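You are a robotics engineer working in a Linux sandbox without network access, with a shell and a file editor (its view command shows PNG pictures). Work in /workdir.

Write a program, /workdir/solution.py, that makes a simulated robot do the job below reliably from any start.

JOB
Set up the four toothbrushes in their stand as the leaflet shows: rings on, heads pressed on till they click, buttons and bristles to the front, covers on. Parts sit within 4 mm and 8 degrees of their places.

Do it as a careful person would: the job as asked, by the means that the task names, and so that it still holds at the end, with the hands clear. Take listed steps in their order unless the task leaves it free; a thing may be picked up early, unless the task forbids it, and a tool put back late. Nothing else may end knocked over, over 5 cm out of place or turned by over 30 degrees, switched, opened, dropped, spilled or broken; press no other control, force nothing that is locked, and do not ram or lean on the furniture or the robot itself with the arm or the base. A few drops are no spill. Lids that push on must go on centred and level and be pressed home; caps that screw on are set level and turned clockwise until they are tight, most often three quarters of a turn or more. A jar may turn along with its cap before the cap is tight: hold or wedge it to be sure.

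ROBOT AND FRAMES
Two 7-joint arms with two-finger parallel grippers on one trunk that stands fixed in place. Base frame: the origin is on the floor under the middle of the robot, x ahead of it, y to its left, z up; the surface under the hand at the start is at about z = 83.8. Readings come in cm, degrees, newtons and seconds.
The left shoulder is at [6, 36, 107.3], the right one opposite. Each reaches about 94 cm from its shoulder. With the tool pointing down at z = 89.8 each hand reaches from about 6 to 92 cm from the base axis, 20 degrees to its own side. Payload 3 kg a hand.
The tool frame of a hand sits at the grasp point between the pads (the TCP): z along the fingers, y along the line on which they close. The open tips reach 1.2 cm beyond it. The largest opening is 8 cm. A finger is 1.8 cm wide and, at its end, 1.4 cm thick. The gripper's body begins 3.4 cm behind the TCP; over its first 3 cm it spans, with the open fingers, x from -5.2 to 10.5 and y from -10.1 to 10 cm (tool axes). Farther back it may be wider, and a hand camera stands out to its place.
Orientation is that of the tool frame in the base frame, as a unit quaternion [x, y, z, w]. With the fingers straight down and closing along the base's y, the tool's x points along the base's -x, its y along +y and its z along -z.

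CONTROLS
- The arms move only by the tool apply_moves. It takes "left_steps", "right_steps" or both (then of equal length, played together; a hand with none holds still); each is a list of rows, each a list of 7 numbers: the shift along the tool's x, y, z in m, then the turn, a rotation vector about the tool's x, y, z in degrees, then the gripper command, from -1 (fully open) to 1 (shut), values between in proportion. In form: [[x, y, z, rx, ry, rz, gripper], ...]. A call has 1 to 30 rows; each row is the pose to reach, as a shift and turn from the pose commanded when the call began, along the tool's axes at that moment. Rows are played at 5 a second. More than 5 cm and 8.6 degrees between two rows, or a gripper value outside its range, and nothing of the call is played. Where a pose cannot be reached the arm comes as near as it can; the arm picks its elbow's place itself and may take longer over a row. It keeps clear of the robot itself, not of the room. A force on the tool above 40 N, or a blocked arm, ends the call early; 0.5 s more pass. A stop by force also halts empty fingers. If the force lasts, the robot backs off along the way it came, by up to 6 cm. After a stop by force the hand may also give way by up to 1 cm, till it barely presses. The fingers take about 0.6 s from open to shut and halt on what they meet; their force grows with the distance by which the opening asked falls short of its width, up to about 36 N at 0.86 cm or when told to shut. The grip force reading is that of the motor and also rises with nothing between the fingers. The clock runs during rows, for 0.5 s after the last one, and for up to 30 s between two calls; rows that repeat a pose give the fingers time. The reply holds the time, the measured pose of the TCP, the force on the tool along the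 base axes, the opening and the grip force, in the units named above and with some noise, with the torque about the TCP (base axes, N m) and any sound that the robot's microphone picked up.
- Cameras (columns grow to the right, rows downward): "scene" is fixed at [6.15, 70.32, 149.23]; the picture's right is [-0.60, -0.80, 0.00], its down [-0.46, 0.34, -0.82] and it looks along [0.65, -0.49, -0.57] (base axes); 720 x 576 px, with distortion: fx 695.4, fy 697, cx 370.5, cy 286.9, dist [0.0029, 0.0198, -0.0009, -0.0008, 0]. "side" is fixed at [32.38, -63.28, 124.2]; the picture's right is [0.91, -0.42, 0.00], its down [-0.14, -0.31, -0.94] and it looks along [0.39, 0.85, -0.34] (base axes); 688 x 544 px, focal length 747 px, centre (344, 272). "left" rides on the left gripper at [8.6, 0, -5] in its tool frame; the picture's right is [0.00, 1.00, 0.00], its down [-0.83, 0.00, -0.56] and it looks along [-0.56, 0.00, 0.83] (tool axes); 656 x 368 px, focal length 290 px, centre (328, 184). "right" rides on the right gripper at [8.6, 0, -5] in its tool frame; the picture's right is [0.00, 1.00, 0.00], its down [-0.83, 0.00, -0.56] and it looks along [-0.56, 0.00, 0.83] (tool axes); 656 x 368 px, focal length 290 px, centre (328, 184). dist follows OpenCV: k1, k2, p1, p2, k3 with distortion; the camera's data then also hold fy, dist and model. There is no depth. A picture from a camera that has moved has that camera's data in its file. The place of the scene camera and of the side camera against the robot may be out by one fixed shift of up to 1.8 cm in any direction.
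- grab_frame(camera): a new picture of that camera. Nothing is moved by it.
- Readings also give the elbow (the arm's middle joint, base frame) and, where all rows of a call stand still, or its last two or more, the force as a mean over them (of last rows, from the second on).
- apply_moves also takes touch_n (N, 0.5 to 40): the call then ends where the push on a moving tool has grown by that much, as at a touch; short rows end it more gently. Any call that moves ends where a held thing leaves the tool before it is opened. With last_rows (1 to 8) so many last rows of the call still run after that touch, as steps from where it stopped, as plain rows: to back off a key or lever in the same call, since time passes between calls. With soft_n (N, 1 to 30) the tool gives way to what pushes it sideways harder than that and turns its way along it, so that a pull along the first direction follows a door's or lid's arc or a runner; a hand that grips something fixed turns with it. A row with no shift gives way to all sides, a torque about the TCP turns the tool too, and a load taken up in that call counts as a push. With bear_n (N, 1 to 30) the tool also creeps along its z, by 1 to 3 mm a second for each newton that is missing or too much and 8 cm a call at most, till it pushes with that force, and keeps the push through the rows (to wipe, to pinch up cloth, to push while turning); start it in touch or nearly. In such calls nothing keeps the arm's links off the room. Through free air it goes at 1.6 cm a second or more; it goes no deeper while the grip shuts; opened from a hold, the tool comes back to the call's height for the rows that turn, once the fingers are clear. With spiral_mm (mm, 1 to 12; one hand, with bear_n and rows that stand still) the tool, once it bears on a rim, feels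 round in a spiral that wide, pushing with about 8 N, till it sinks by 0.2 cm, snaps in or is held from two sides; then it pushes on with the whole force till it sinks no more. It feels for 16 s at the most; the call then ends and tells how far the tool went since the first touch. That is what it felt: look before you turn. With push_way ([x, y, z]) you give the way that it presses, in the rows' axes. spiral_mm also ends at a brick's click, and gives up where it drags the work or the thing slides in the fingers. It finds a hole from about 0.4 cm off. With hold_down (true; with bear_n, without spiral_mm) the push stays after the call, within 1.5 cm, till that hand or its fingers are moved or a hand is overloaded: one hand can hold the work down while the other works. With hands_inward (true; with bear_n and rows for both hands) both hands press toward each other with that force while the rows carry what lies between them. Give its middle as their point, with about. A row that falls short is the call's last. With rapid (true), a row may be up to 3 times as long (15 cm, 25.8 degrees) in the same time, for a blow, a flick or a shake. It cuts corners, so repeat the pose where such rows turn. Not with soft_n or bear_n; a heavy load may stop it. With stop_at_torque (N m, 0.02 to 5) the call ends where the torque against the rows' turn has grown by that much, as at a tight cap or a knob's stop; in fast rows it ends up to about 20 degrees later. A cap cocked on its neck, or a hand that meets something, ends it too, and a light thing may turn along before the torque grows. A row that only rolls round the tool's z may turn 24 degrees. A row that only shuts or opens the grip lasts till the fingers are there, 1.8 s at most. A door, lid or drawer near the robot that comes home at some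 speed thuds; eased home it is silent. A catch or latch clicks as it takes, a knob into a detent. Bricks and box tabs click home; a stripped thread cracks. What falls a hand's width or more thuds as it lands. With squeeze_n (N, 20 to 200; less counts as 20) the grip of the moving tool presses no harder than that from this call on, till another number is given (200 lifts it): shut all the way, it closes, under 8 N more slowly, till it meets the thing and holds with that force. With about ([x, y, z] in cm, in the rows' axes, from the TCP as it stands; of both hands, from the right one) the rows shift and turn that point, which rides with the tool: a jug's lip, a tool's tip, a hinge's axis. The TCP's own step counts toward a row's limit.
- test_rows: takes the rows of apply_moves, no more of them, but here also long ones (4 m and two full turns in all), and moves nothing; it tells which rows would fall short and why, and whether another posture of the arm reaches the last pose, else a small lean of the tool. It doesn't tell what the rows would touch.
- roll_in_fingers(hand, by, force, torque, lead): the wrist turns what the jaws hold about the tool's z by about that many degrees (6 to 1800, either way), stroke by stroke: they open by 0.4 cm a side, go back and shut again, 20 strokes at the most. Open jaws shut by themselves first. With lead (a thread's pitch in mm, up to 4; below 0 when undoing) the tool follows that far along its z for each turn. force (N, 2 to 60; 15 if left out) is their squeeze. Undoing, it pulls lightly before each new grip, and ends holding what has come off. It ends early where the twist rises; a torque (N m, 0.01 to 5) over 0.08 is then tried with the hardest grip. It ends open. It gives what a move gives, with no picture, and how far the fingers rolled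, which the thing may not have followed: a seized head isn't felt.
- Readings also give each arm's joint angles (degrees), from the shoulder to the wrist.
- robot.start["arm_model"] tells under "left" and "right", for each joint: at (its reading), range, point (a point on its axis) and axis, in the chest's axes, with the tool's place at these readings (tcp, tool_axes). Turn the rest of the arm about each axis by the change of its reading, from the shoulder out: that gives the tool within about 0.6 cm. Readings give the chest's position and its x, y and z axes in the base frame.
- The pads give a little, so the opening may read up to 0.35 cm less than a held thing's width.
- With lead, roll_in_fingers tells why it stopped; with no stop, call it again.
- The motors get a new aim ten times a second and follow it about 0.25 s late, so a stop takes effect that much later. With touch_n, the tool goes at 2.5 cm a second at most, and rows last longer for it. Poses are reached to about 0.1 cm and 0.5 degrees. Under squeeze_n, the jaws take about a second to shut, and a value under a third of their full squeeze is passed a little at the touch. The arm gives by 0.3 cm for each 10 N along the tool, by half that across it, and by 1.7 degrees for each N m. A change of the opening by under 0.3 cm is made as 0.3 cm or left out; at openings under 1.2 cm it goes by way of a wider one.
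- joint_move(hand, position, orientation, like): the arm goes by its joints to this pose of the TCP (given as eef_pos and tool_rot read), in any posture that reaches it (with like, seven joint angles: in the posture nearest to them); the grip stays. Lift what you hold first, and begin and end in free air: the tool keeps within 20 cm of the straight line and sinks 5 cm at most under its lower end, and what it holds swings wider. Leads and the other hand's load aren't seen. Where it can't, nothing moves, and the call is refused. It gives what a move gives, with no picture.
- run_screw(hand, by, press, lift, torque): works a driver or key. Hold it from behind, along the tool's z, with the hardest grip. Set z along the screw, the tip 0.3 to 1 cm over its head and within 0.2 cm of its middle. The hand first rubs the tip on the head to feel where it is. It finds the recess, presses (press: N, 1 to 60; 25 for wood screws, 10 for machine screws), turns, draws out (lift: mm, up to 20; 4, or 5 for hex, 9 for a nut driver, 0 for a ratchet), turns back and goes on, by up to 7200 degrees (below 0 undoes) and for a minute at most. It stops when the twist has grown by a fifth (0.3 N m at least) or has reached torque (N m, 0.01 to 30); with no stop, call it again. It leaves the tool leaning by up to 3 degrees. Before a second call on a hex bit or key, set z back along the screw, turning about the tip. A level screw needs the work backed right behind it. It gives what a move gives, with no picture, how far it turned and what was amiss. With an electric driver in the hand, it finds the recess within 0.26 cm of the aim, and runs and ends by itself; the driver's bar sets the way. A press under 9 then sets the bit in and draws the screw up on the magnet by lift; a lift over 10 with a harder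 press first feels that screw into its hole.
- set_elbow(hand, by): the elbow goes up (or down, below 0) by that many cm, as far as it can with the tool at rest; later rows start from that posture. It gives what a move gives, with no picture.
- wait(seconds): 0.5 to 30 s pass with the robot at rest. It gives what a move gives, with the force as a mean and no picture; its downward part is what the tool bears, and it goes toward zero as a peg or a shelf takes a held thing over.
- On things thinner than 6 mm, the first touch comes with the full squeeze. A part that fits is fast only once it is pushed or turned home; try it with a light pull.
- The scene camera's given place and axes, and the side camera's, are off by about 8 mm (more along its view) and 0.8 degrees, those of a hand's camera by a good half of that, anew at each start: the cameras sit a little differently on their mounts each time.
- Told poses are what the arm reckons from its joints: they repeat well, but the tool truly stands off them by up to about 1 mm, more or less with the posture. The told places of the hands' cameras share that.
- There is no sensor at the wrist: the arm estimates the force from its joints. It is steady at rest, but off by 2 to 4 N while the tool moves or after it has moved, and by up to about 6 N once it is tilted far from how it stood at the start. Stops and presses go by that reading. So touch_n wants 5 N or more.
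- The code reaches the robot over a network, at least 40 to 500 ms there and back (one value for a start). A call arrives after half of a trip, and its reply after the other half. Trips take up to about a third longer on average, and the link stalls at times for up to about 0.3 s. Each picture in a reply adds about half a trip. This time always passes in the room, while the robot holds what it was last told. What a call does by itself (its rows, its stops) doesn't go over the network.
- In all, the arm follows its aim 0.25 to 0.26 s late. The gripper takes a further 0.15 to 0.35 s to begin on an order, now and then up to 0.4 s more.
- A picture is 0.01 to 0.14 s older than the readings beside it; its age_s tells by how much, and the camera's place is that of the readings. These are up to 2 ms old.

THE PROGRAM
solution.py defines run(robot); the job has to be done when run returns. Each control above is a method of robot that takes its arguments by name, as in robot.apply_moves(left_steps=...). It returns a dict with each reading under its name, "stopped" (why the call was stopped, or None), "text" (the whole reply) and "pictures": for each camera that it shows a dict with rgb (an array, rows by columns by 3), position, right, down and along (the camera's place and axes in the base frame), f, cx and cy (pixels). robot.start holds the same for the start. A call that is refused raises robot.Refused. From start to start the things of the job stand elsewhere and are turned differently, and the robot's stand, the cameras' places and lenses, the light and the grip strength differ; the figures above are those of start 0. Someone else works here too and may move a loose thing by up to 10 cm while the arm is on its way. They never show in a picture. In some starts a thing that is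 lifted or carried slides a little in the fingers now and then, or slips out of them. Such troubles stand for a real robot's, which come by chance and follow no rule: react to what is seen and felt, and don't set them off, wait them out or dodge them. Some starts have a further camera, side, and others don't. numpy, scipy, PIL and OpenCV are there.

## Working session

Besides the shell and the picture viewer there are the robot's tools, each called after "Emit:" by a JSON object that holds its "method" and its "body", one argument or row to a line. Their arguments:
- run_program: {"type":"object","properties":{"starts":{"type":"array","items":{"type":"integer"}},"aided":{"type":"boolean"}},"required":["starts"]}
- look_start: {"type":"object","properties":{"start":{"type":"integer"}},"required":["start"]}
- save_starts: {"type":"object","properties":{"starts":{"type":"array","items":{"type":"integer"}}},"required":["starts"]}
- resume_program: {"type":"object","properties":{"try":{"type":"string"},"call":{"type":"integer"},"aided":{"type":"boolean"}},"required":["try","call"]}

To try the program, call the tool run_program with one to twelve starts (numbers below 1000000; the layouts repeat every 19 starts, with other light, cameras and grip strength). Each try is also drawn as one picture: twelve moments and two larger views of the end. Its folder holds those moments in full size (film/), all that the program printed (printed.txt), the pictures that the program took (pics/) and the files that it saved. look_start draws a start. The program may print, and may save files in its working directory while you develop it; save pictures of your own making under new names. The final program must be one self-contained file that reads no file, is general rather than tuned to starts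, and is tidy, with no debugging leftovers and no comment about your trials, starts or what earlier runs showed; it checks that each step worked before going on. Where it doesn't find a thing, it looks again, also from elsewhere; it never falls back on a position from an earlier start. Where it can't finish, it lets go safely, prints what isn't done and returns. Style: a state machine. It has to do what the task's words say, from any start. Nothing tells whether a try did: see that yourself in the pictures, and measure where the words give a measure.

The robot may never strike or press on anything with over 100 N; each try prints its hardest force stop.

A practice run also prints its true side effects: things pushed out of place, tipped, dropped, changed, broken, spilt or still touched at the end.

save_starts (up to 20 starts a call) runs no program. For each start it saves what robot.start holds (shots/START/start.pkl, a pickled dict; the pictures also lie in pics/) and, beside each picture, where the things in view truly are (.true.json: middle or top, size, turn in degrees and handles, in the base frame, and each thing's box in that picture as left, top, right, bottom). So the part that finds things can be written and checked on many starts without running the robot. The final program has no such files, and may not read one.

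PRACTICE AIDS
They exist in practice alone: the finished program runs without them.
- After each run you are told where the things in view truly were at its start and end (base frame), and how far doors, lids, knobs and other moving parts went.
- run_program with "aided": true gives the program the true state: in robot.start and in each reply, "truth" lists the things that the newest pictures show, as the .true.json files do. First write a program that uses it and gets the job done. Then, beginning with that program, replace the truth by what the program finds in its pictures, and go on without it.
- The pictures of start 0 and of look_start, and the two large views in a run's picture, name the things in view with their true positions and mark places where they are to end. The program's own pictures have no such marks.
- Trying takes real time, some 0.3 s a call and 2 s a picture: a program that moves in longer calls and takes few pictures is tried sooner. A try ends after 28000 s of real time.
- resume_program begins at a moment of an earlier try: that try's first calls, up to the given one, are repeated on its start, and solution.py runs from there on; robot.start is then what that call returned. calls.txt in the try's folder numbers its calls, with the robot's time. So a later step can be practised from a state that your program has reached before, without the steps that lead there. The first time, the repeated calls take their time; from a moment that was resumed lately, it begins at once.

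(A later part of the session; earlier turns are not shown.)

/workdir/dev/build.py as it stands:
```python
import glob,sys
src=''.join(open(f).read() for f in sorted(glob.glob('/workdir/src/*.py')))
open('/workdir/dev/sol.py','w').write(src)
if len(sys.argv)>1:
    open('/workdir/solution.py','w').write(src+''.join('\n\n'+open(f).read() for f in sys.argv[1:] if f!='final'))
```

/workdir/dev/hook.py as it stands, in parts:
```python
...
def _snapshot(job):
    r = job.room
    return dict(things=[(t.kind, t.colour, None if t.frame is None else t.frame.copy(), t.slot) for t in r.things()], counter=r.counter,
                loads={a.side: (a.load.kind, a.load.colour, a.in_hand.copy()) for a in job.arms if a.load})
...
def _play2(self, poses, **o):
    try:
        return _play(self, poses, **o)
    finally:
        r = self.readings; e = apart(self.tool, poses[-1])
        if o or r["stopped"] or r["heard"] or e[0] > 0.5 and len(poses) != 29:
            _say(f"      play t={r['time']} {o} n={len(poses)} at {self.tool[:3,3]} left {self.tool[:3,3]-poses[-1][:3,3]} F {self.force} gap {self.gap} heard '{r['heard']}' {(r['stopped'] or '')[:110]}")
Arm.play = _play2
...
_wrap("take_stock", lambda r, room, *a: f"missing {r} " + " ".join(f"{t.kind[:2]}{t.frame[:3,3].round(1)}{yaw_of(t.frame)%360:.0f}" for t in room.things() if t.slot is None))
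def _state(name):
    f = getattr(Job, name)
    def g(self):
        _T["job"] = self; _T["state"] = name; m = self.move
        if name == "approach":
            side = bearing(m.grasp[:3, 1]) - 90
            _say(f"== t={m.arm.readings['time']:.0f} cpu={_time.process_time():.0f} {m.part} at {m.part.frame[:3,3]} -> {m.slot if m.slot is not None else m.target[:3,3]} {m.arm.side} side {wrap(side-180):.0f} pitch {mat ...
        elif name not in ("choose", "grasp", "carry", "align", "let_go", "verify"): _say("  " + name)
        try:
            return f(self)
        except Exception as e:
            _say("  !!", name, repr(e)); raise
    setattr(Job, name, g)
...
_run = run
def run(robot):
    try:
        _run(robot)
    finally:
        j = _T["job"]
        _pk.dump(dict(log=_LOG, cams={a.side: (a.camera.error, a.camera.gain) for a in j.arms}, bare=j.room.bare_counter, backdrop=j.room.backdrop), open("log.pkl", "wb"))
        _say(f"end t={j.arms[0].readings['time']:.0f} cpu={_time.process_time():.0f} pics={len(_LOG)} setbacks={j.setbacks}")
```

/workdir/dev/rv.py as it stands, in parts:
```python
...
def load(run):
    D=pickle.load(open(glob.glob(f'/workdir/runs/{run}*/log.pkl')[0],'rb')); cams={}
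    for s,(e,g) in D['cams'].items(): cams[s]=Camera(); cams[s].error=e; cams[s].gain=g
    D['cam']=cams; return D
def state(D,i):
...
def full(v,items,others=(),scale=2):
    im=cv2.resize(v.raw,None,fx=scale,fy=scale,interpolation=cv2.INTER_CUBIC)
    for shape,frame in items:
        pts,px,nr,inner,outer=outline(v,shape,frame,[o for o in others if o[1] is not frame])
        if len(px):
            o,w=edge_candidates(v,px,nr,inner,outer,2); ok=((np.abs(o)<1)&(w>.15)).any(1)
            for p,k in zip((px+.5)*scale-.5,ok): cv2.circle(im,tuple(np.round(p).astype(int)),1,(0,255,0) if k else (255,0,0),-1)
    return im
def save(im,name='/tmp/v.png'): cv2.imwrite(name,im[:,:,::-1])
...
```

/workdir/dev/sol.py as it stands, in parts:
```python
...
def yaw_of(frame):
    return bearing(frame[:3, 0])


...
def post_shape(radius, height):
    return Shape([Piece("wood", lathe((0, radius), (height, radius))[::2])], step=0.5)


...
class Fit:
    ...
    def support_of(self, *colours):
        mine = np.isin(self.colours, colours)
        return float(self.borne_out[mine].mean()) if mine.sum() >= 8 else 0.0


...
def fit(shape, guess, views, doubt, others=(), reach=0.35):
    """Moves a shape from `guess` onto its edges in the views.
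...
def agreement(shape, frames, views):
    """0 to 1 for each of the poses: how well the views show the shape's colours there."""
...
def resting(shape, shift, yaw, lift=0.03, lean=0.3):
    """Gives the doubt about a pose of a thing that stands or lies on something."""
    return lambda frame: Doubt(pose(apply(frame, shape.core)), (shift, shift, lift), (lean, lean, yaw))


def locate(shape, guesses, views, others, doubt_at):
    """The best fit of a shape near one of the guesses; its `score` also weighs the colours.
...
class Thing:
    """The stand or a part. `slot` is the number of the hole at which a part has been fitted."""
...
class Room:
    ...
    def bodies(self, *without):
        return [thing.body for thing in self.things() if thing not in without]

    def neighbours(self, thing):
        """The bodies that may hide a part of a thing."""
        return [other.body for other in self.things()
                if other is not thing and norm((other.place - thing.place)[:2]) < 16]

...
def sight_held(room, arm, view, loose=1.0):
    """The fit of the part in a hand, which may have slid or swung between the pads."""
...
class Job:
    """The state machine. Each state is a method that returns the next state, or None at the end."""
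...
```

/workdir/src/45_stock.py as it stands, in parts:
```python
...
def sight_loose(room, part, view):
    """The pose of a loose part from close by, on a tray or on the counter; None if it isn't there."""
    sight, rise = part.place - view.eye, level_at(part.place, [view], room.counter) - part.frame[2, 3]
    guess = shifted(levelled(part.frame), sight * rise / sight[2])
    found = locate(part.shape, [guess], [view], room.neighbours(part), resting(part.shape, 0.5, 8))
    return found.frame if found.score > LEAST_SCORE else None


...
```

View /tmp/v.png

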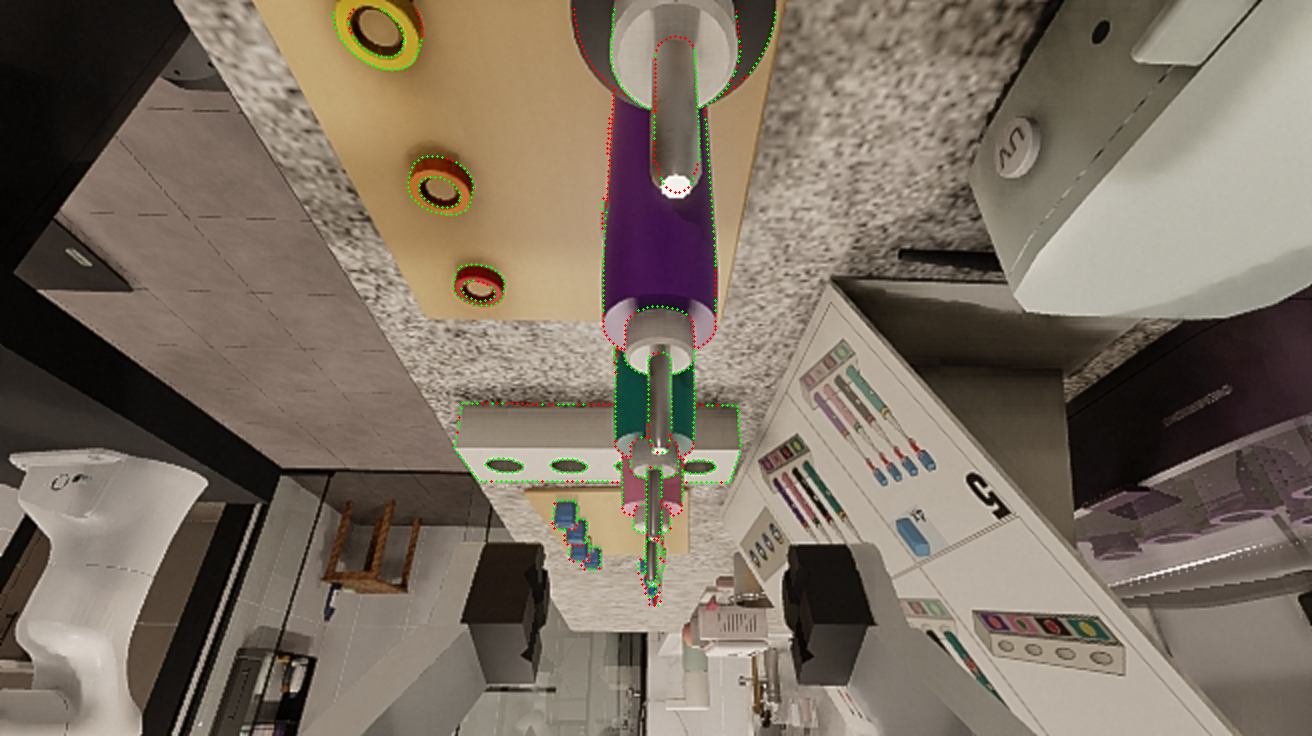

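```bash
cd /workdir && python3 - <<'E'
p='/workdir/src/45_stock.py'; s=open(p).read()
a=s.index("    sight, rise = part.place"); b=s.index("    return found.frame if found.score")
s=s[:a]+'''    found = locate(part.shape, [part.frame], [view], room.neighbours(part), resting(part.shape, 0.5, 8))
'''+s[b:]
s=s.replace("The pose of a loose part from close by, on a tray or on the counter; None","The pose of a loose part from close by; None")
open(p,'w').write(s)
p='/workdir/dev/hook.py'; s=open(p).read()
s=s.replace('''        if name == "approach":''','''        if name == "choose": _checkpoint(self)
        if name == "approach":''')
s=s.replace('''def _state(name):''','''_CP = {}
def _checkpoint(job):
    r = job.room
    _CP[_T["calls"]] = dict(time=job.arms[0].readings["time"], snap=_snapshot(job), bare=r.bare_counter, backdrop=r.backdrop, colours=r.colours,
        posts=[(s.corners[:, :2].max().round(3), s.corners[:, 2].max().round(3), f) for s, f in r.posts], cams={a.side: (a.camera.error, a.camera.gain) for a in job.arms},
        readings={k: v for k, v in job.arms[0].readings.items() if k not in ("pictures", "truth")}, grips={a.side: a.grip for a in job.arms})
    _pk.dump(_CP, open("cp.pkl", "wb"))
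def _restore(job):
    import glob
    name, call = open("/workdir/dev/resume.txt").read().split(); _T["calls"] = int(call)
    c = _pk.load(open(f"/workdir/runs/{name}/cp.pkl", "rb"))[int(call)]; r = job.room
    r.counter, r.bare_counter, r.backdrop, r.colours = c["snap"]["counter"], c["bare"], c["backdrop"], c["colours"]
    r.posts = [(post_shape(float(a), float(b)), f) for a, b, f in c["posts"]]
    for k, col, f, s in c["snap"]["things"]:
        if k == "stand": r.stand = Thing(k, col, f)
        else: r.parts.append(Thing(k, col, f, s))
    for a in job.arms:
        a.camera.error, a.camera.gain = c["cams"][a.side]; a.calibrated = True; a.grip = c["grips"][a.side]
class _Robot:
    def __init__(self, robot):
        self._r = robot; self.Refused = robot.Refused; self.start = robot.start
        if robot.start.get("time", 1) > 0:
            name, call = open("/workdir/dev/resume.txt").read().split()
            self.start = _pk.load(open(f"/workdir/runs/{name}/cp.pkl", "rb"))[int(call)]["readings"]
    def __getattr__(self, name):
        def f(**k):
            _T["calls"] += 1
            return getattr(self._r, name)(**k)
        return f
_T["calls"] = 0
_survey = Job.survey
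def _survey2(self):
    if self.room.stand is None and self.robot.start["time"] > 0 and not _LOG:
        _restore(self); return self.choose
    return _survey(self)
Job.survey = _survey2
def _state(name):''')
s=s.replace("        _run(robot)","        _run(_Robot(robot))").replace('''f"== t={m.arm.readings['time']:.0f} cpu''','''f"== call {_T['calls']} t={m.arm.readings['time']:.0f} cpu''')
s=s.replace('''{(r['stopped'] or '')[:110]}")''','''{(r['stopped'] or '').replace('stopped in ', '').replace('the force on the tool changed by as much as was asked', 'TOUCH').split(';')[0][:90]}")''')
open(p,'w').write(s)
E
python3 dev/build.py dev/hook.py; export OMP_NUM_THREADS=1; cat > /tmp/t.py <<'E'
import sys; sys.path.insert(0,'/workdir/dev')
from rv import *
D=load('014_start9'); R,a,v=state(D,12); p=[p for p in R.parts if p.colour=='purple'][0]
f=locate(p.shape,[p.frame],[v],R.neighbours(p),resting(p.shape,.5,8)); print(f.score,f.support,f.count,f.frame[:3,3]-p.frame[:3,3],yaw_of(f.frame))
E
python3 /tmp/t.py
```

```text
0.32294047213816696 0.6237623762376238 202 [ 0.051 -0.002  0.029] -173.93061390423665
```

Emit:
{"method": "run_program", "body": {
  "starts": [0,1,9],
  "aided": true
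}}

```text
start 0: the program ran to its end; ended at 270 s after 123 calls; force stops 0; side effects: tb ring is still touched; picture: runs/015_start0/film.png
truly, at the start (base frame, cm): toothbrush stand middle [68.2, 21.4, 85.6], turned -124.0 degrees; teal toothbrush handle middle [74.4, 46.4, 92.0], turned -89.0 degrees; yellow marker ring middle [65.3, 52.8, 85.0], turned -89.0 degrees; blue brush cover middle [66.3, 1.3, 85.8], turned -91.0 degrees; black toothbrush handle middle [74.1, 59.6, 92.0], turned -89.0 degrees; red marker ring middle [65.5, 39.6, 85.0], turned -89.0 degrees; blue brush cover middle [66.2, -5.3, 85.8], turned -91.0 degrees; pink toothbrush handle middle [74.5, 39.8, 92.0], turned -89.0 degrees; green marker ring middle [65.1, 59.4, 85.0], turned -89.0 degrees; blue brush cover middle [65.0, -13.8, 85.8], turned 74.0 degrees; purple toothbrush handle middle [74.2, 53.0, 92.0], turned -89.0 degrees; orange marker ring middle [65.4, 46.2, 85.0], turned -89.0 degrees; blue brush cover middle [66.1, -18.5, 85.8], turned -91.0 degrees; white brush head middle [75.2, 1.2, 88.2], turned -91.0 degrees; white brush head middle [75.2, -5.5, 88.2], turned -51.0 degrees; white brush head middle [75.1, -12.0, 88.2], turned -121.0 degrees
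truly, at the end (base frame, cm): toothbrush stand middle [68.2, 21.4, 85.6], turned -124.0 degrees; teal toothbrush handle middle [72.5, 27.6, 92.1], turned -124.0 degrees; yellow marker ring middle [48.0, 48.0, 110.8], turned -106.0 degrees; blue brush cover middle [66.3, 1.3, 85.8], turned -91.0 degrees; black toothbrush handle middle [69.6, 23.5, 92.1], turned -123.0 degrees; red marker ring middle [69.7, 23.5, 97.1], turned -81.0 degrees; blue brush cover middle [66.2, -5.3, 85.8], turned -91.0 degrees; pink toothbrush handle middle [66.9, 19.3, 92.1], turned -124.0 degrees; green marker ring middle [66.9, 19.3, 97.1], turned -133.0 degrees; blue brush cover middle [65.0, -13.8, 85.8], turned 74.0 degrees; purple toothbrush handle middle [64.1, 15.2, 92.1], turned -123.0 degrees; orange marker ring middle [65.4, 46.2, 85.0], turned -89.0 degrees; blue brush cover middle [66.1, -18.5, 85.8], turned -91.0 degrees; white brush head middle [75.2, 1.2, 88.2], turned -91.0 degrees; white brush head middle [75.2, -5.5, 88.2], turned -51.0 degrees; white brush head middle [75.1, -12.0, 88.2], turned -121.0 degrees
Setback: the yellow ring doesn't show in the fingers.
Not done (brushes counted from the left): ring 1, ring 4, head 1, head 2, head 3, head 4, cover 1, cover 2, cover 3, cover 4.

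start 1: the program ran to its end; ended at 586 s after 278 calls; force stops 0; side effects: none; picture: runs/015_start1/film.png
truly, at the start (base frame, cm): toothbrush stand middle [78.5, 7.2, 85.6], turned -78.0 degrees; teal toothbrush handle middle [78.3, 31.1, 92.0], turned -85.0 degrees; yellow marker ring middle [68.8, 36.9, 85.0], turned -85.0 degrees; blue brush cover middle [69.9, -11.3, 85.8], turned -93.0 degrees; black toothbrush handle middle [77.2, 44.3, 92.0], turned -85.0 degrees; red marker ring middle [70.0, 23.7, 85.0], turned -85.0 degrees; blue brush cover middle [67.6, -18.7, 85.8], turned -159.0 degrees; pink toothbrush handle middle [78.9, 24.5, 92.0], turned -85.0 degrees; green marker ring middle [68.2, 43.5, 85.0], turned -85.0 degrees; blue brush cover middle [67.4, -26.0, 85.8], turned -56.0 degrees; purple toothbrush handle middle [77.8, 37.7, 92.0], turned -85.0 degrees; orange marker ring middle [69.4, 30.3, 85.0], turned -85.0 degrees; blue brush cover middle [69.0, -31.1, 85.8], turned -93.0 degrees; white brush head middle [78.8, -11.7, 88.2], turned -93.0 degrees; white brush head middle [78.5, -18.4, 88.2], turned -53.0 degrees; white brush head middle [78.2, -24.9, 88.2], turned -123.0 degrees
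truly, at the end (base frame, cm): toothbrush stand middle [78.5, 7.2, 85.6], turned -78.0 degrees; teal toothbrush handle middle [76.9, 14.5, 92.1], turned -78.0 degrees; yellow marker ring middle [76.9, 14.5, 97.1], turned -98.0 degrees; blue brush cover middle [76.6, 14.5, 103.8], turned -81.0 degrees; black toothbrush handle middle [78.0, 9.6, 92.1], turned -78.0 degrees; red marker ring middle [78.0, 9.6, 97.1], turned -86.0 degrees; blue brush cover middle [77.7, 9.6, 103.8], turned -168.0 degrees; pink toothbrush handle middle [79.1, 4.7, 92.1], turned -78.0 degrees; green marker ring middle [79.1, 4.7, 97.1], turned -148.0 degrees; blue brush cover middle [79.9, -0.2, 103.8], turned -78.0 degrees; purple toothbrush handle middle [80.1, -0.1, 92.1], turned -77.0 degrees; orange marker ring middle [80.2, -0.1, 97.1], turned -63.0 degrees; blue brush cover middle [78.8, 4.6, 103.8], turned -172.0 degrees; white brush head middle [77.9, 9.6, 101.1], turned -80.0 degrees; white brush head middle [76.8, 14.5, 101.1], turned -81.0 degrees; white brush head middle [79.0, 4.7, 101.1], turned -82.0 degrees
All four brushes are set up.

start 9: the program ran to its end; ended at 99 s after 31 calls; force stops 0; side effects: none; picture: runs/015_start9/film.png
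truly, at the start (base frame, cm): toothbrush stand middle [73.9, 5.1, 85.6], turned 2.0 degrees; teal toothbrush handle middle [76.9, 30.7, 92.0], turned -88.0 degrees; yellow marker ring middle [67.7, 37.1, 85.0], turned -88.0 degrees; blue brush cover middle [69.5, -13.3, 85.8], turned -85.0 degrees; black toothbrush handle middle [76.6, 43.9, 92.0], turned -88.0 degrees; red marker ring middle [68.1, 23.9, 85.0], turned -88.0 degrees; blue brush cover middle [70.1, -19.9, 85.8], turned -85.0 degrees; pink toothbrush handle middle [77.1, 24.1, 92.0], turned -88.0 degrees; green marker ring middle [67.6, 43.7, 85.0], turned -88.0 degrees; blue brush cover middle [70.0, -28.5, 85.8], turned 101.0 degrees; purple toothbrush handle middle [76.7, 37.3, 92.0], turned -88.0 degrees; orange marker ring middle [67.9, 30.5, 85.0], turned -88.0 degrees; blue brush cover middle [71.3, -33.0, 85.8], turned -85.0 degrees; white brush head middle [78.3, -12.5, 88.2], turned -85.0 degrees; white brush head middle [79.0, -19.1, 88.2], turned -45.0 degrees; white brush head middle [79.6, -25.6, 88.2], turned -115.0 degrees
truly, at the end (base frame, cm): toothbrush stand middle [73.9, 5.1, 85.6], turned 2.0 degrees; teal toothbrush handle middle [76.9, 30.7, 92.0], turned -88.0 degrees; yellow marker ring middle [67.7, 37.1, 85.0], turned -88.0 degrees; blue brush cover middle [69.5, -13.3, 85.8], turned -85.0 degrees; black toothbrush handle middle [76.6, 43.9, 92.0], turned -88.0 degrees; red marker ring middle [68.1, 23.9, 85.0], turned -88.0 degrees; blue brush cover middle [70.1, -19.9, 85.8], turned -85.0 degrees; pink toothbrush handle middle [77.1, 24.1, 92.0], turned -88.0 degrees; green marker ring middle [67.6, 43.7, 85.0], turned -88.0 degrees; blue brush cover middle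 [70.0, -28.5, 85.8], turned 101.0 degrees; purple toothbrush handle middle [76.7, 37.3, 92.0], turned -88.0 degrees; orange marker ring middle [67.9, 30.5, 85.0], turned -88.0 degrees; blue brush cover middle [71.3, -33.0, 85.8], turned -85.0 degrees; white brush head middle [78.3, -12.5, 88.2], turned -85.0 degrees; white brush head middle [79.0, -19.1, 88.2], turned -45.0 degrees; white brush head middle [79.6, -25.6, 88.2], turned -115.0 degrees
Setback: the purple handle is no longer where it was.
Not done (brushes counted from the left): handle 1, handle 2, handle 3, handle 4, ring 1, ring 2, ring 3, ring 4, head 1, head 2, head 3, head 4, cover 1, cover 2, cover 3, cover 4.
```

```bash
cd /workdir; tail -n +3 runs/015_start1/dev.txt | grep -v "^  fit_" | sed 's/play t=[0-9.]* //; s/sight_//; s/{.touch_n.: /T/' | cut -c1-170 | tail -75; echo; tail -22 runs/015_start0/dev.txt | cut -c1-170;  tail -4 runs/015_start9/dev.txt | cut -c1-170
```

```text
    fitted #33 red ring s 0.83/75 d [ 0.09  0.03 -0.02] -2 err [-0.14  0.03 -0.06] 0 lean 0.1/0
== call 131 t=275 cpu=38 yellow ring at [68.66 36.86 84.63] -> 0 left side -180 pitch 10 cost 1.2
    loose #34 yellow ring d [-0.06  0.02 -0.02] -11 err [-0.2  -0.03 -0.03] 0 lean 0.3/0
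    loose #35 yellow ring d [ 0.03 -0.02  0.01] 9 err [-0.16 -0.05 -0.02] 0 lean 0.2/0
      T6} n=13 at [68.71 36.83 85.99] left [ 0.07 -0.02 -0.07] F [ 0.9 -0.5  0.2] gap 3.84 heard '' 
    held #36 yellow ring s 0.62/104 d [-0.04  0.04 -0.01] [-0.43 -0.05 -0.09] err [-0.16 -0.06  0.  ] -0 lean 0.6/1
    fitted #36 teal handle s 0.92/204 d [-0.02 -0.04 -0.06] 0 err [-0.14 -0.   -0.01] -1 lean 0.1/0
      T6} n=11 at [76.78 14.46 98.08] left [-0.01  0.01  0.11] F [ 0.4 -0.9  0.7] gap 2.35 heard '' row 11 (left hand): TOUCH
    fitted #37 yellow ring s 0.92/86 d [0.   0.04 0.01] 1 err [-0.14 -0.06 -0.03] 0 lean 0.1/0
== call 147 t=302 cpu=40 head at [ 78.52 -18.18  84.59] -> 0 right side 10 pitch 30 cost 5.7
    loose #38 head d [ 0.06  0.04 -0.03] -1 err [ 0.09  0.27 -0.05] 2 lean 0.2/0
      T6} n=17 at [ 78.63 -18.18  89.27] left [ 0.04 -0.05 -0.02] F [0.2 0.4 0.1] gap 3.39 heard '' 
    held #39 head s 0.81/120 d [-0.01 -0.   -0.02] [ 0.23  0.09 -1.61] err [ 0.04  0.14 -0.01] 3 lean 0.4/0
    fitted #39 teal handle s 0.88/163 d [ 0.07  0.18 -0.06] 0 err [-0.09  0.17 -0.01] -1 lean 0.2/0
      T7} n=9 at [ 76.8   14.65 102.86] left [ 0.   -0.03  0.68] F [-0.2  2.1  1.6] gap 0.7 heard '' row 9 (right hand): TOUCH
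      T30} n=15 at [ 76.8   14.68 102.22] left [0.   0.   1.54] F [-1.3  1.  19.3] gap 0.7 heard 'snap' 
      {} n=4 at [ 76.86  14.67 106.43] left [ 0.06 -0.01 -1.55] F [1.4 1.  1.9] gap 3.0 heard '' 
    fitted #40 head s 0.94/173 d [ 0.03 -0.01 -0.03] -2 err [ 0.04  0.15 -0.04] 1 lean 0.2/1
== call 165 t=344 cpu=41 head at [ 78.81 -11.58  84.6 ] -> 1 right side 22 pitch 25 cost 4.3
    loose #41 head d [ 0.07 -0.01 -0.03] 0 err [ 0.08  0.11 -0.04] 2 lean 0.2/0
      T6} n=17 at [ 78.86 -11.61  89.37] left [-0.03 -0.02  0.09] F [-0.7  2.2  0.6] gap 3.39 heard '' 
    held #42 head s 0.78/120 d [0.   0.03 0.07] [-0.16 -0.09  1.15] err [ 0.03  0.17 -0.02] 2 lean 0.2/0
    fitted #42 black handle s 0.85/158 d [ 0.14  0.16 -0.02] -3 err [-0.13  0.16  0.03] -1 lean 0.3/0
      T7} n=9 at [ 77.74   9.68 103.42] left [ 0.01 -0.03  1.2 ] F [-0.7  1.3 -0.8] gap 0.67 heard '' row 7 (right hand): TOUCH
      T30} n=19 at [ 77.77   9.72 102.28] left [0.04 0.01 1.56] F [ 0.   1.3 18.2] gap 0.67 heard 'snap' 
      {} n=4 at [ 77.76   9.76 106.55] left [ 0.03  0.05 -1.47] F [-0.4  1.7  0.1] gap 2.97 heard '' 
    fitted #43 head s 0.91/164 d [ 0.24  0.05 -0.07] 0 err [ 0.07  0.2  -0.08] 2 lean 0.1/1
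== call 181 t=376 cpu=41 head at [ 78.19 -24.76  84.64] -> 2 right side 10 pitch 30 cost 3.4
    loose #44 head d [ 0.11 -0.09 -0.03] 1 err [ 0.09  0.05 -0.  ] 0 lean 0.2/0
      T6} n=17 at [ 78.3  -24.89  89.27] left [ 0.01 -0.04 -0.07] F [0.8 0.5 0.6] gap 3.36 heard '' 
    held #45 head s 0.74/124 d [-0.07  0.01 -0.01] [ 0.01  0.04 -0.98] err [ 0.05  0.2  -0.  ] 4 lean 0.2/0
    fitted #45 pink handle s 0.87/162 d [0.04 0.19 0.01] -1 err [-0.07  0.16  0.06] -0 lean 0.1/0
      T7} n=9 at [ 79.03   4.78 102.79] left [ 0.03 -0.06  0.6 ] F [-0.2  1.3 -0.4] gap 0.7 heard '' row 9 (right hand): TOUCH
      T30} n=15 at [ 79.03   4.83 102.17] left [ 0.03 -0.01  1.48] F [-2.1  1.6 18.8] gap 0.7 heard 'snap' 
      {} n=4 at [ 78.97   4.85 106.5 ] left [-0.03  0.01 -1.49] F [-0.7  0.4 -0.1] gap 3.0 heard '' 
    fitted #46 head s 0.92/174 d [ 0.13  0.02 -0.07] -4 err [ 0.07  0.17 -0.07] 0 lean 0.1/1
== call 197 t=408 cpu=42 head at [ 77.88 -31.34  84.6 ] -> 3 right side 0 pitch 25 cost 3.1
    loose #47 head d [ 0.07 -0.03  0.  ] 0 
      T6} n=17 at [ 77.95 -31.36  89.26] left [-0.    0.01 -0.06] F [ 0.   1.2 -1.2] gap 3.39 heard '' 
    held #48 head s 0.84/110 d [-0.08 -0.01 -0.  ] [-0.05  0.43  0.05] 
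    fitted #48 purple handle s 0.85/163 d [ 0.15  0.15 -0.02] -1 err [-0.    0.14  0.03] -0 lean 0.1/0
      T7} n=9 at [ 80.19   0.11 102.81] left [0.07 0.07 0.67] F [-1.4  0.7  1.2] gap 0.73 heard '' row 9 (right hand): TOUCH
      T30} n=15 at [ 80.13   0.07 102.17] left [0.01 0.03 1.53] F [-2.4  0.  20.1] gap 0.73 heard 'snap' 
      {} n=4 at [ 80.15   0.02 106.54] left [ 0.03 -0.02 -1.4 ] F [-0.7  1.4 -0.7] gap 3.02 heard '' 
    fitted #49 head s 0.93/165 d [ 0.09  0.03 -0.06] 1 
== call 213 t=441 cpu=43 cover at [ 67.46 -18.57  84.6 ] -> 1 left side -180 pitch 25 cost 3.6
    loose #50 cover d [-0.06 -0.1  -0.08] -1 err [-0.21  0.03 -0.02] -1 lean 0.5/0
      T6} n=13 at [ 67.45 -18.67  87.03] left [0.07 0.   0.03] F [ 0.7 -0.5  1.3] gap 3.84 heard '' 
    held #51 cover s 0.93/104 d [-0.03  0.09  0.  ] [ 0.95  0.69 -1.23] err [-0.01 -0.03 -0.12] -2 lean 0.8/1
    fitted #51 head s 0.91/173 d [-0.06 -0.18 -0.08] -2 err [ 0.03  0.01 -0.09] 0 lean 0.3/0
      T6} n=9 at [ 77.66   9.53 104.95] left [0.04 0.03 0.08] F [ 0.  -0.3  0.7] gap 2.21 heard '' 
    fitted #52 cover s 0.91/103 d [ 0.04  0.08 -0.11] 2 err [-0.03  0.03 -0.16] -0 lean 0.1/0
== call 229 t=479 cpu=45 cover at [ 67.32 -25.86  84.59] -> 3 right side -180 pitch 20 cost 3.4
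    loose #53 cover d [ 0.06 -0.02 -0.03] 1 err [-0.02  0.13  0.  ] 0 lean 0.3/0
      T6} n=13 at [ 67.4  -25.82  86.97] left [ 0.01  0.04 -0.02] F [-0.9  1.   1.2] gap 3.81 heard '' 
    held #54 cover s 1.00/88 d [ 0.04  0.03 -0.03] [-0.04  0.13 -0.16] err [-0.01  0.12 -0.07] -0 lean 0.2/0
    fitted #54 head s 0.98/152 d [ 0.01 -0.   -0.1 ] -1 
      T6} n=9 at [ 79.79  -0.12 104.93] left [ 0.01 -0.05  0.13] F [-0.1  1.3  0.3] gap 2.21 heard '' 
    fitted #55 cover s 0.91/91 d [ 0.04 -0.05 -0.07] 0 err [-0.04  0.11 -0.12] 0 lean 0.1/1
== call 244 t=512 cpu=45 cover at [ 68.87 -30.92  84.6 ] -> 2 right side -180 pitch 30 cost 3.4
    loose #56 cover d [ 0.05  0.04 -0.03] -0 err [-0.09  0.21  0.02] 0 lean 0.2/0
      T6} n=13 at [ 68.93 -30.96  87.02] left [ 0.02 -0.06 -0.04] F [0.2 0.  2.7] gap 3.81 heard '' 
    held #57 cover s 0.82/93 d [0.09 0.04 0.04] [0.31 0.15 0.63] err [ 0.02  0.18 -0.  ] 0 lean 0.3/0
    fitted #57 head s 0.94/170 d [-0.01 -0.01 -0.02] -0 err [ 0.06  0.15 -0.02] 0 lean 0.2/0
      T6} n=9 at [ 78.68   4.74 104.92] left [ 0.03 -0.04  0.07] F [-0.8  0.5  3.2] gap 2.21 heard '' 
    fitted #58 cover s 0.88/96 d [ 0.07 -0.04 -0.04] -1 err [ 0.02  0.17 -0.09] -1 lean 0.1/0
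== call 259 t=541 cpu=46 cover at [ 69.79 -11.15  84.59] -> 0 left side 90 pitch 20 cost 1.5
    loose #59 cover d [-0.01 -0.16 -0.06] -2 err [-0.12  0.   -0.02] -0 lean 0.2/0
      T6} n=13 at [ 69.75 -11.32  86.9 ] left [-0.03 -0.03 -0.07] F [ 1.3 -1.1  0.9] gap 3.81 heard '' 
    held #60 cover s 0.98/96 d [0.07 0.13 0.01] [0.17 0.4  0.1 ] err [-0.02 -0.05 -0.04] -1 lean 0.7/0
    fitted #60 head s 0.85/158 d [-0.03 -0.13 -0.05] -1 err [ 0.06  0.03 -0.05] -0 lean 0.5/0
      T6} n=9 at [ 76.49  14.28 104.84] left [ 0.01 -0.08  0.08] F [ 0.2 -0.6  3.6] gap 2.24 heard '' 
    fitted #61 cover s 0.88/99 d [-0.03 -0.05 -0.1 ] 0 err [-0.06 -0.06 -0.15] 0 lean 0.2/0
  check
end t=586 cpu=47 pics=62 setbacks=0

      play t=203.2 {'touch_n': 6} n=13 at [65.1  59.41 85.89] left [-0.06  0.06 -0.03] F [0.3 0.  1.5] gap 3.85 heard '' 
    sight_held #25 green ring s 0.52/108 d [ 0.12 -0.08  0.04] [-0.31  0.15 -0.2 ] err [ 0.14 -0.02  0.02] 0 lean 0.2/0
    sight_fitted #25 pink handle s 0.92/183 d [0.09 0.03 0.01] -1 err [0.1  0.01 0.06] -0 lean 0.3/0
  fit_ring
      play t=217.6 {'touch_n': 6} n=11 at [66.9  19.39 97.97] left [0.06 0.02 0.08] F [-0.4 -0.4  1.4] gap 2.38 heard '' 
    sight_fitted #26 green ring s 0.96/70 d [ 0.05 -0.02 -0.02] -0 err [ 0.11 -0.02 -0.06] -0 lean 0.1/0
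== call 98 t=220 cpu=39 red ring at [65.52 39.57 84.63] -> 1 left side -180 pitch 0 cost 0.7
    sight_loose #27 red ring d [-0.05  0.04  0.02] -10 err [-0.02  0.01  0.01] -0 lean 0.6/0
    sight_loose #28 red ring d [-0.01 -0.03  0.01] -4 err [-0.03 -0.02  0.02] -0 lean 0.8/0
      play t=231.9 {'touch_n': 6} n=13 at [65.4  39.58 85.99] left [-0.09  0.01  0.03] F [-0.1  0.2 -0.6] gap 3.78 heard '' 
    sight_held #29 red ring s 0.55/103 d [ 0.13 -0.06 -0.01] [-0.06 -0.33 -0.1 ] err [ 0.01 -0.04  0.  ] -0 lean 0.5/1
    sight_fitted #29 black handle s 0.67/179 d [ 0.04  0.05 -0.06] 0 err [ 0.11 -0.07 -0.01] -0 lean 0.2/0
  fit_ring
      play t=243.0 {'touch_n': 6} n=11 at [69.59 23.46 98.08] left [ 0.02 -0.01  0.15] F [-0.7  0.5  3.2] gap 2.34 heard '' 
    sight_fitted #30 red ring s 0.80/75 d [ 0.02  0.02 -0.03] -0 err [ 0.01 -0.07 -0.07] -0 lean 0.0/0
== call 113 t=246 cpu=40 yellow ring at [65.26 52.77 84.6 ] -> 0 left side -165 pitch 0 cost 0.7
    sight_loose #31 yellow ring d [0.01 0.03 0.01] -1 err [-0.02  0.   -0.03] -0 lean 0.6/0
      play t=257.1 {'touch_n': 6} n=13 at [65.28 52.8  85.95] left [0.01 0.01 0.04] F [-0.6  0.3 -0.1] gap 3.74 heard '' 
    sight_held #32 yellow ring s 0.18/104 d [ 0.03 -0.04  0.01] [-0.02 -0.07 -0.13] err [ 0.12 -0.03  0.  ] 0 lean 0.1/1
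  !! align Setback("the yellow ring doesn't show in the fingers")
  recover
end t=270 cpu=41 pics=33 setbacks=1
    sight_loose #12 purple handle None
  !! approach Setback('the purple handle is no longer where it was')
  recover
end t=98 cpu=31 pics=13 setbacks=1
```

View /workdir/runs/015_start1/film.png

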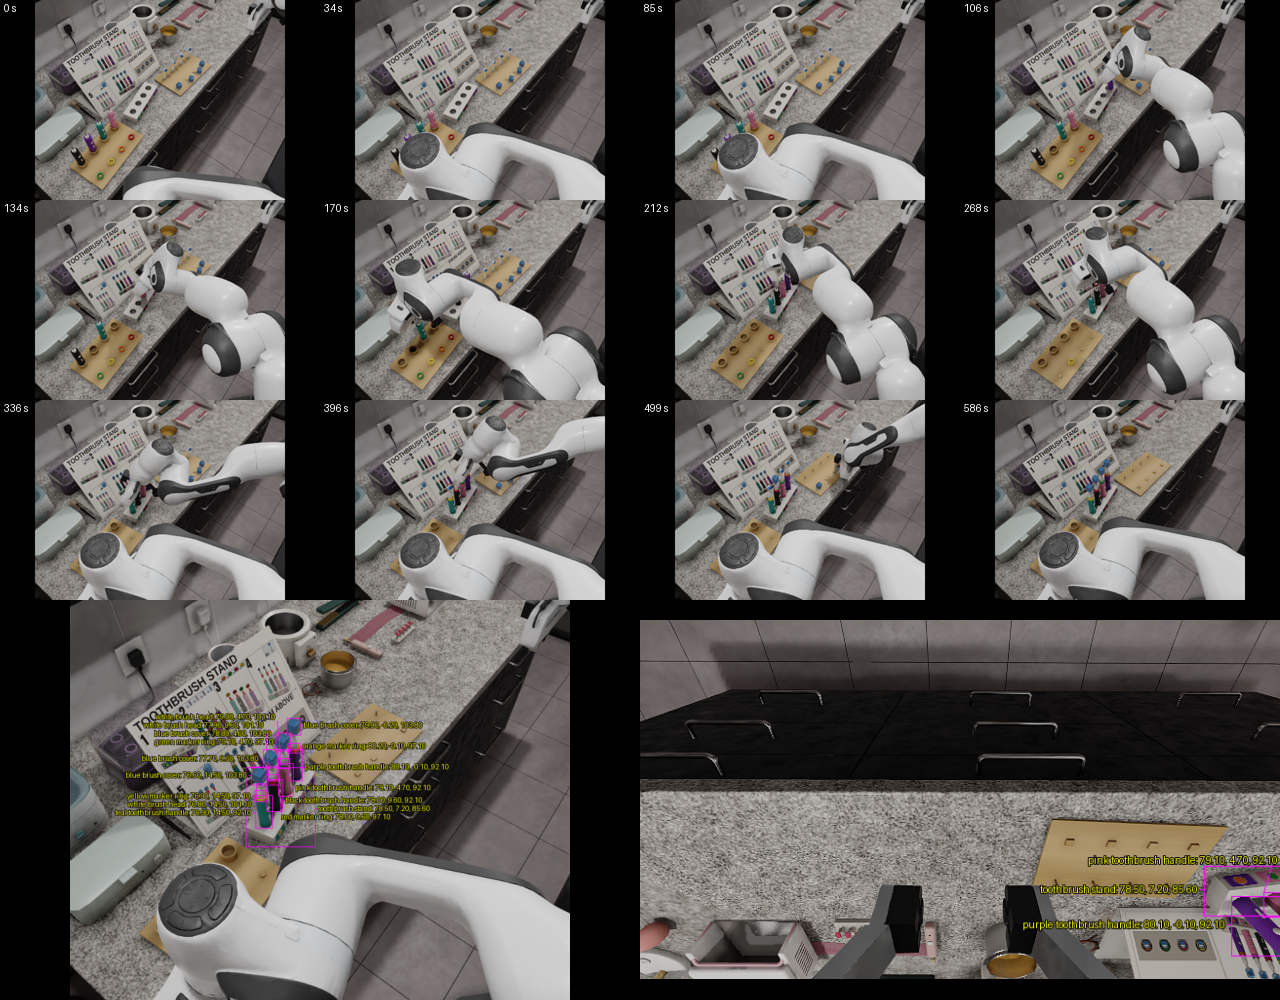

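```bash
cd /workdir && export OMP_NUM_THREADS=1; cat > /tmp/t.py <<'E'
import sys; sys.path.insert(0,'/workdir/dev')
from rv import *
ims=[]
for run,I in (('015_start0',(25,29,32)),('015_start1',(36,39,51))):
    D=load(run)
    for i in I:
        R,a,v=state(D,i); f=sight_held(R,a,v); v.load=None
        B=R.bodies()+[(a.load.shape,f.frame)]
        im=full(v,B,B,3)[3*150:3*368,3*258:3*398]; ims.append(im)
        print(run,i,f.support,f.support_of(a.load.colour),f.support_of('opening'),np.round(cv2.cvtColor(v.rgb,cv2.COLOR_RGB2HSV)[[252,262,270],328],2))
save(np.vstack([np.hstack(ims[:3]),np.hstack(ims[3:])]))
D=load('015_start9'); R,a,v=state(D,12); p=[p for p in R.parts if p.colour=='purple'][0]
f=locate(p.shape,[p.frame],[v],R.neighbours(p),resting(p.shape,.5,8)); print(f.score,f.support,f.count,f.frame[:3,3]-p.frame[:3,3],yaw_of(f.frame),agreement(p.shape,p.frame[None],[v]))
f=fit(p.shape,p.frame,[v],resting(p.shape,.3,8)(p.frame),R.neighbours(p)); print(f.support,f.count,f.frame[:3,3]-p.frame[:3,3],yaw_of(f.frame))
E
python3 /tmp/t.py
```

```text
015_start0 25 0.5185185185185185 1.0 0.0 [[ 11.96   0.14   0.21]
 [109.76   0.42   0.26]
 [121.65   0.77   0.26]]
015_start0 29 0.5533980582524272 1.0 0.09803921568627451 [[ 49.47   0.21   0.26]
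 [  0.01   0.83   0.33]
 [359.32   0.85   0.35]]
015_start0 32 0.18269230769230768 0.36538461538461536 0.0 [[22.43  0.3   0.24]
 [48.2   0.84  0.46]
 [48.71  0.85  0.46]]
015_start1 36 0.6153846153846154 0.875 0.3125 [[49.83  0.11  0.62]
 [49.12  0.85  0.46]
 [47.62  0.86  0.46]]
015_start1 39 0.8083333333333333 0.4782608695652174 0.0 [[30.47  0.08  0.33]
 [40.72  0.07  0.31]
 [25.76  0.08  0.3 ]]
015_start1 51 0.9326923076923077 0.9326923076923077 0.0 [[214.48   0.69   0.43]
 [215.58   0.73   0.42]
 [215.15   0.67   0.45]]
0.13436393322125803 0.24285714285714285 210 [-1.325  0.104 -0.014] -165.0204141298802 [0.519]
0.6031746031746031 189 [ 0.051  0.031 -0.001] -172.77918437513532
```

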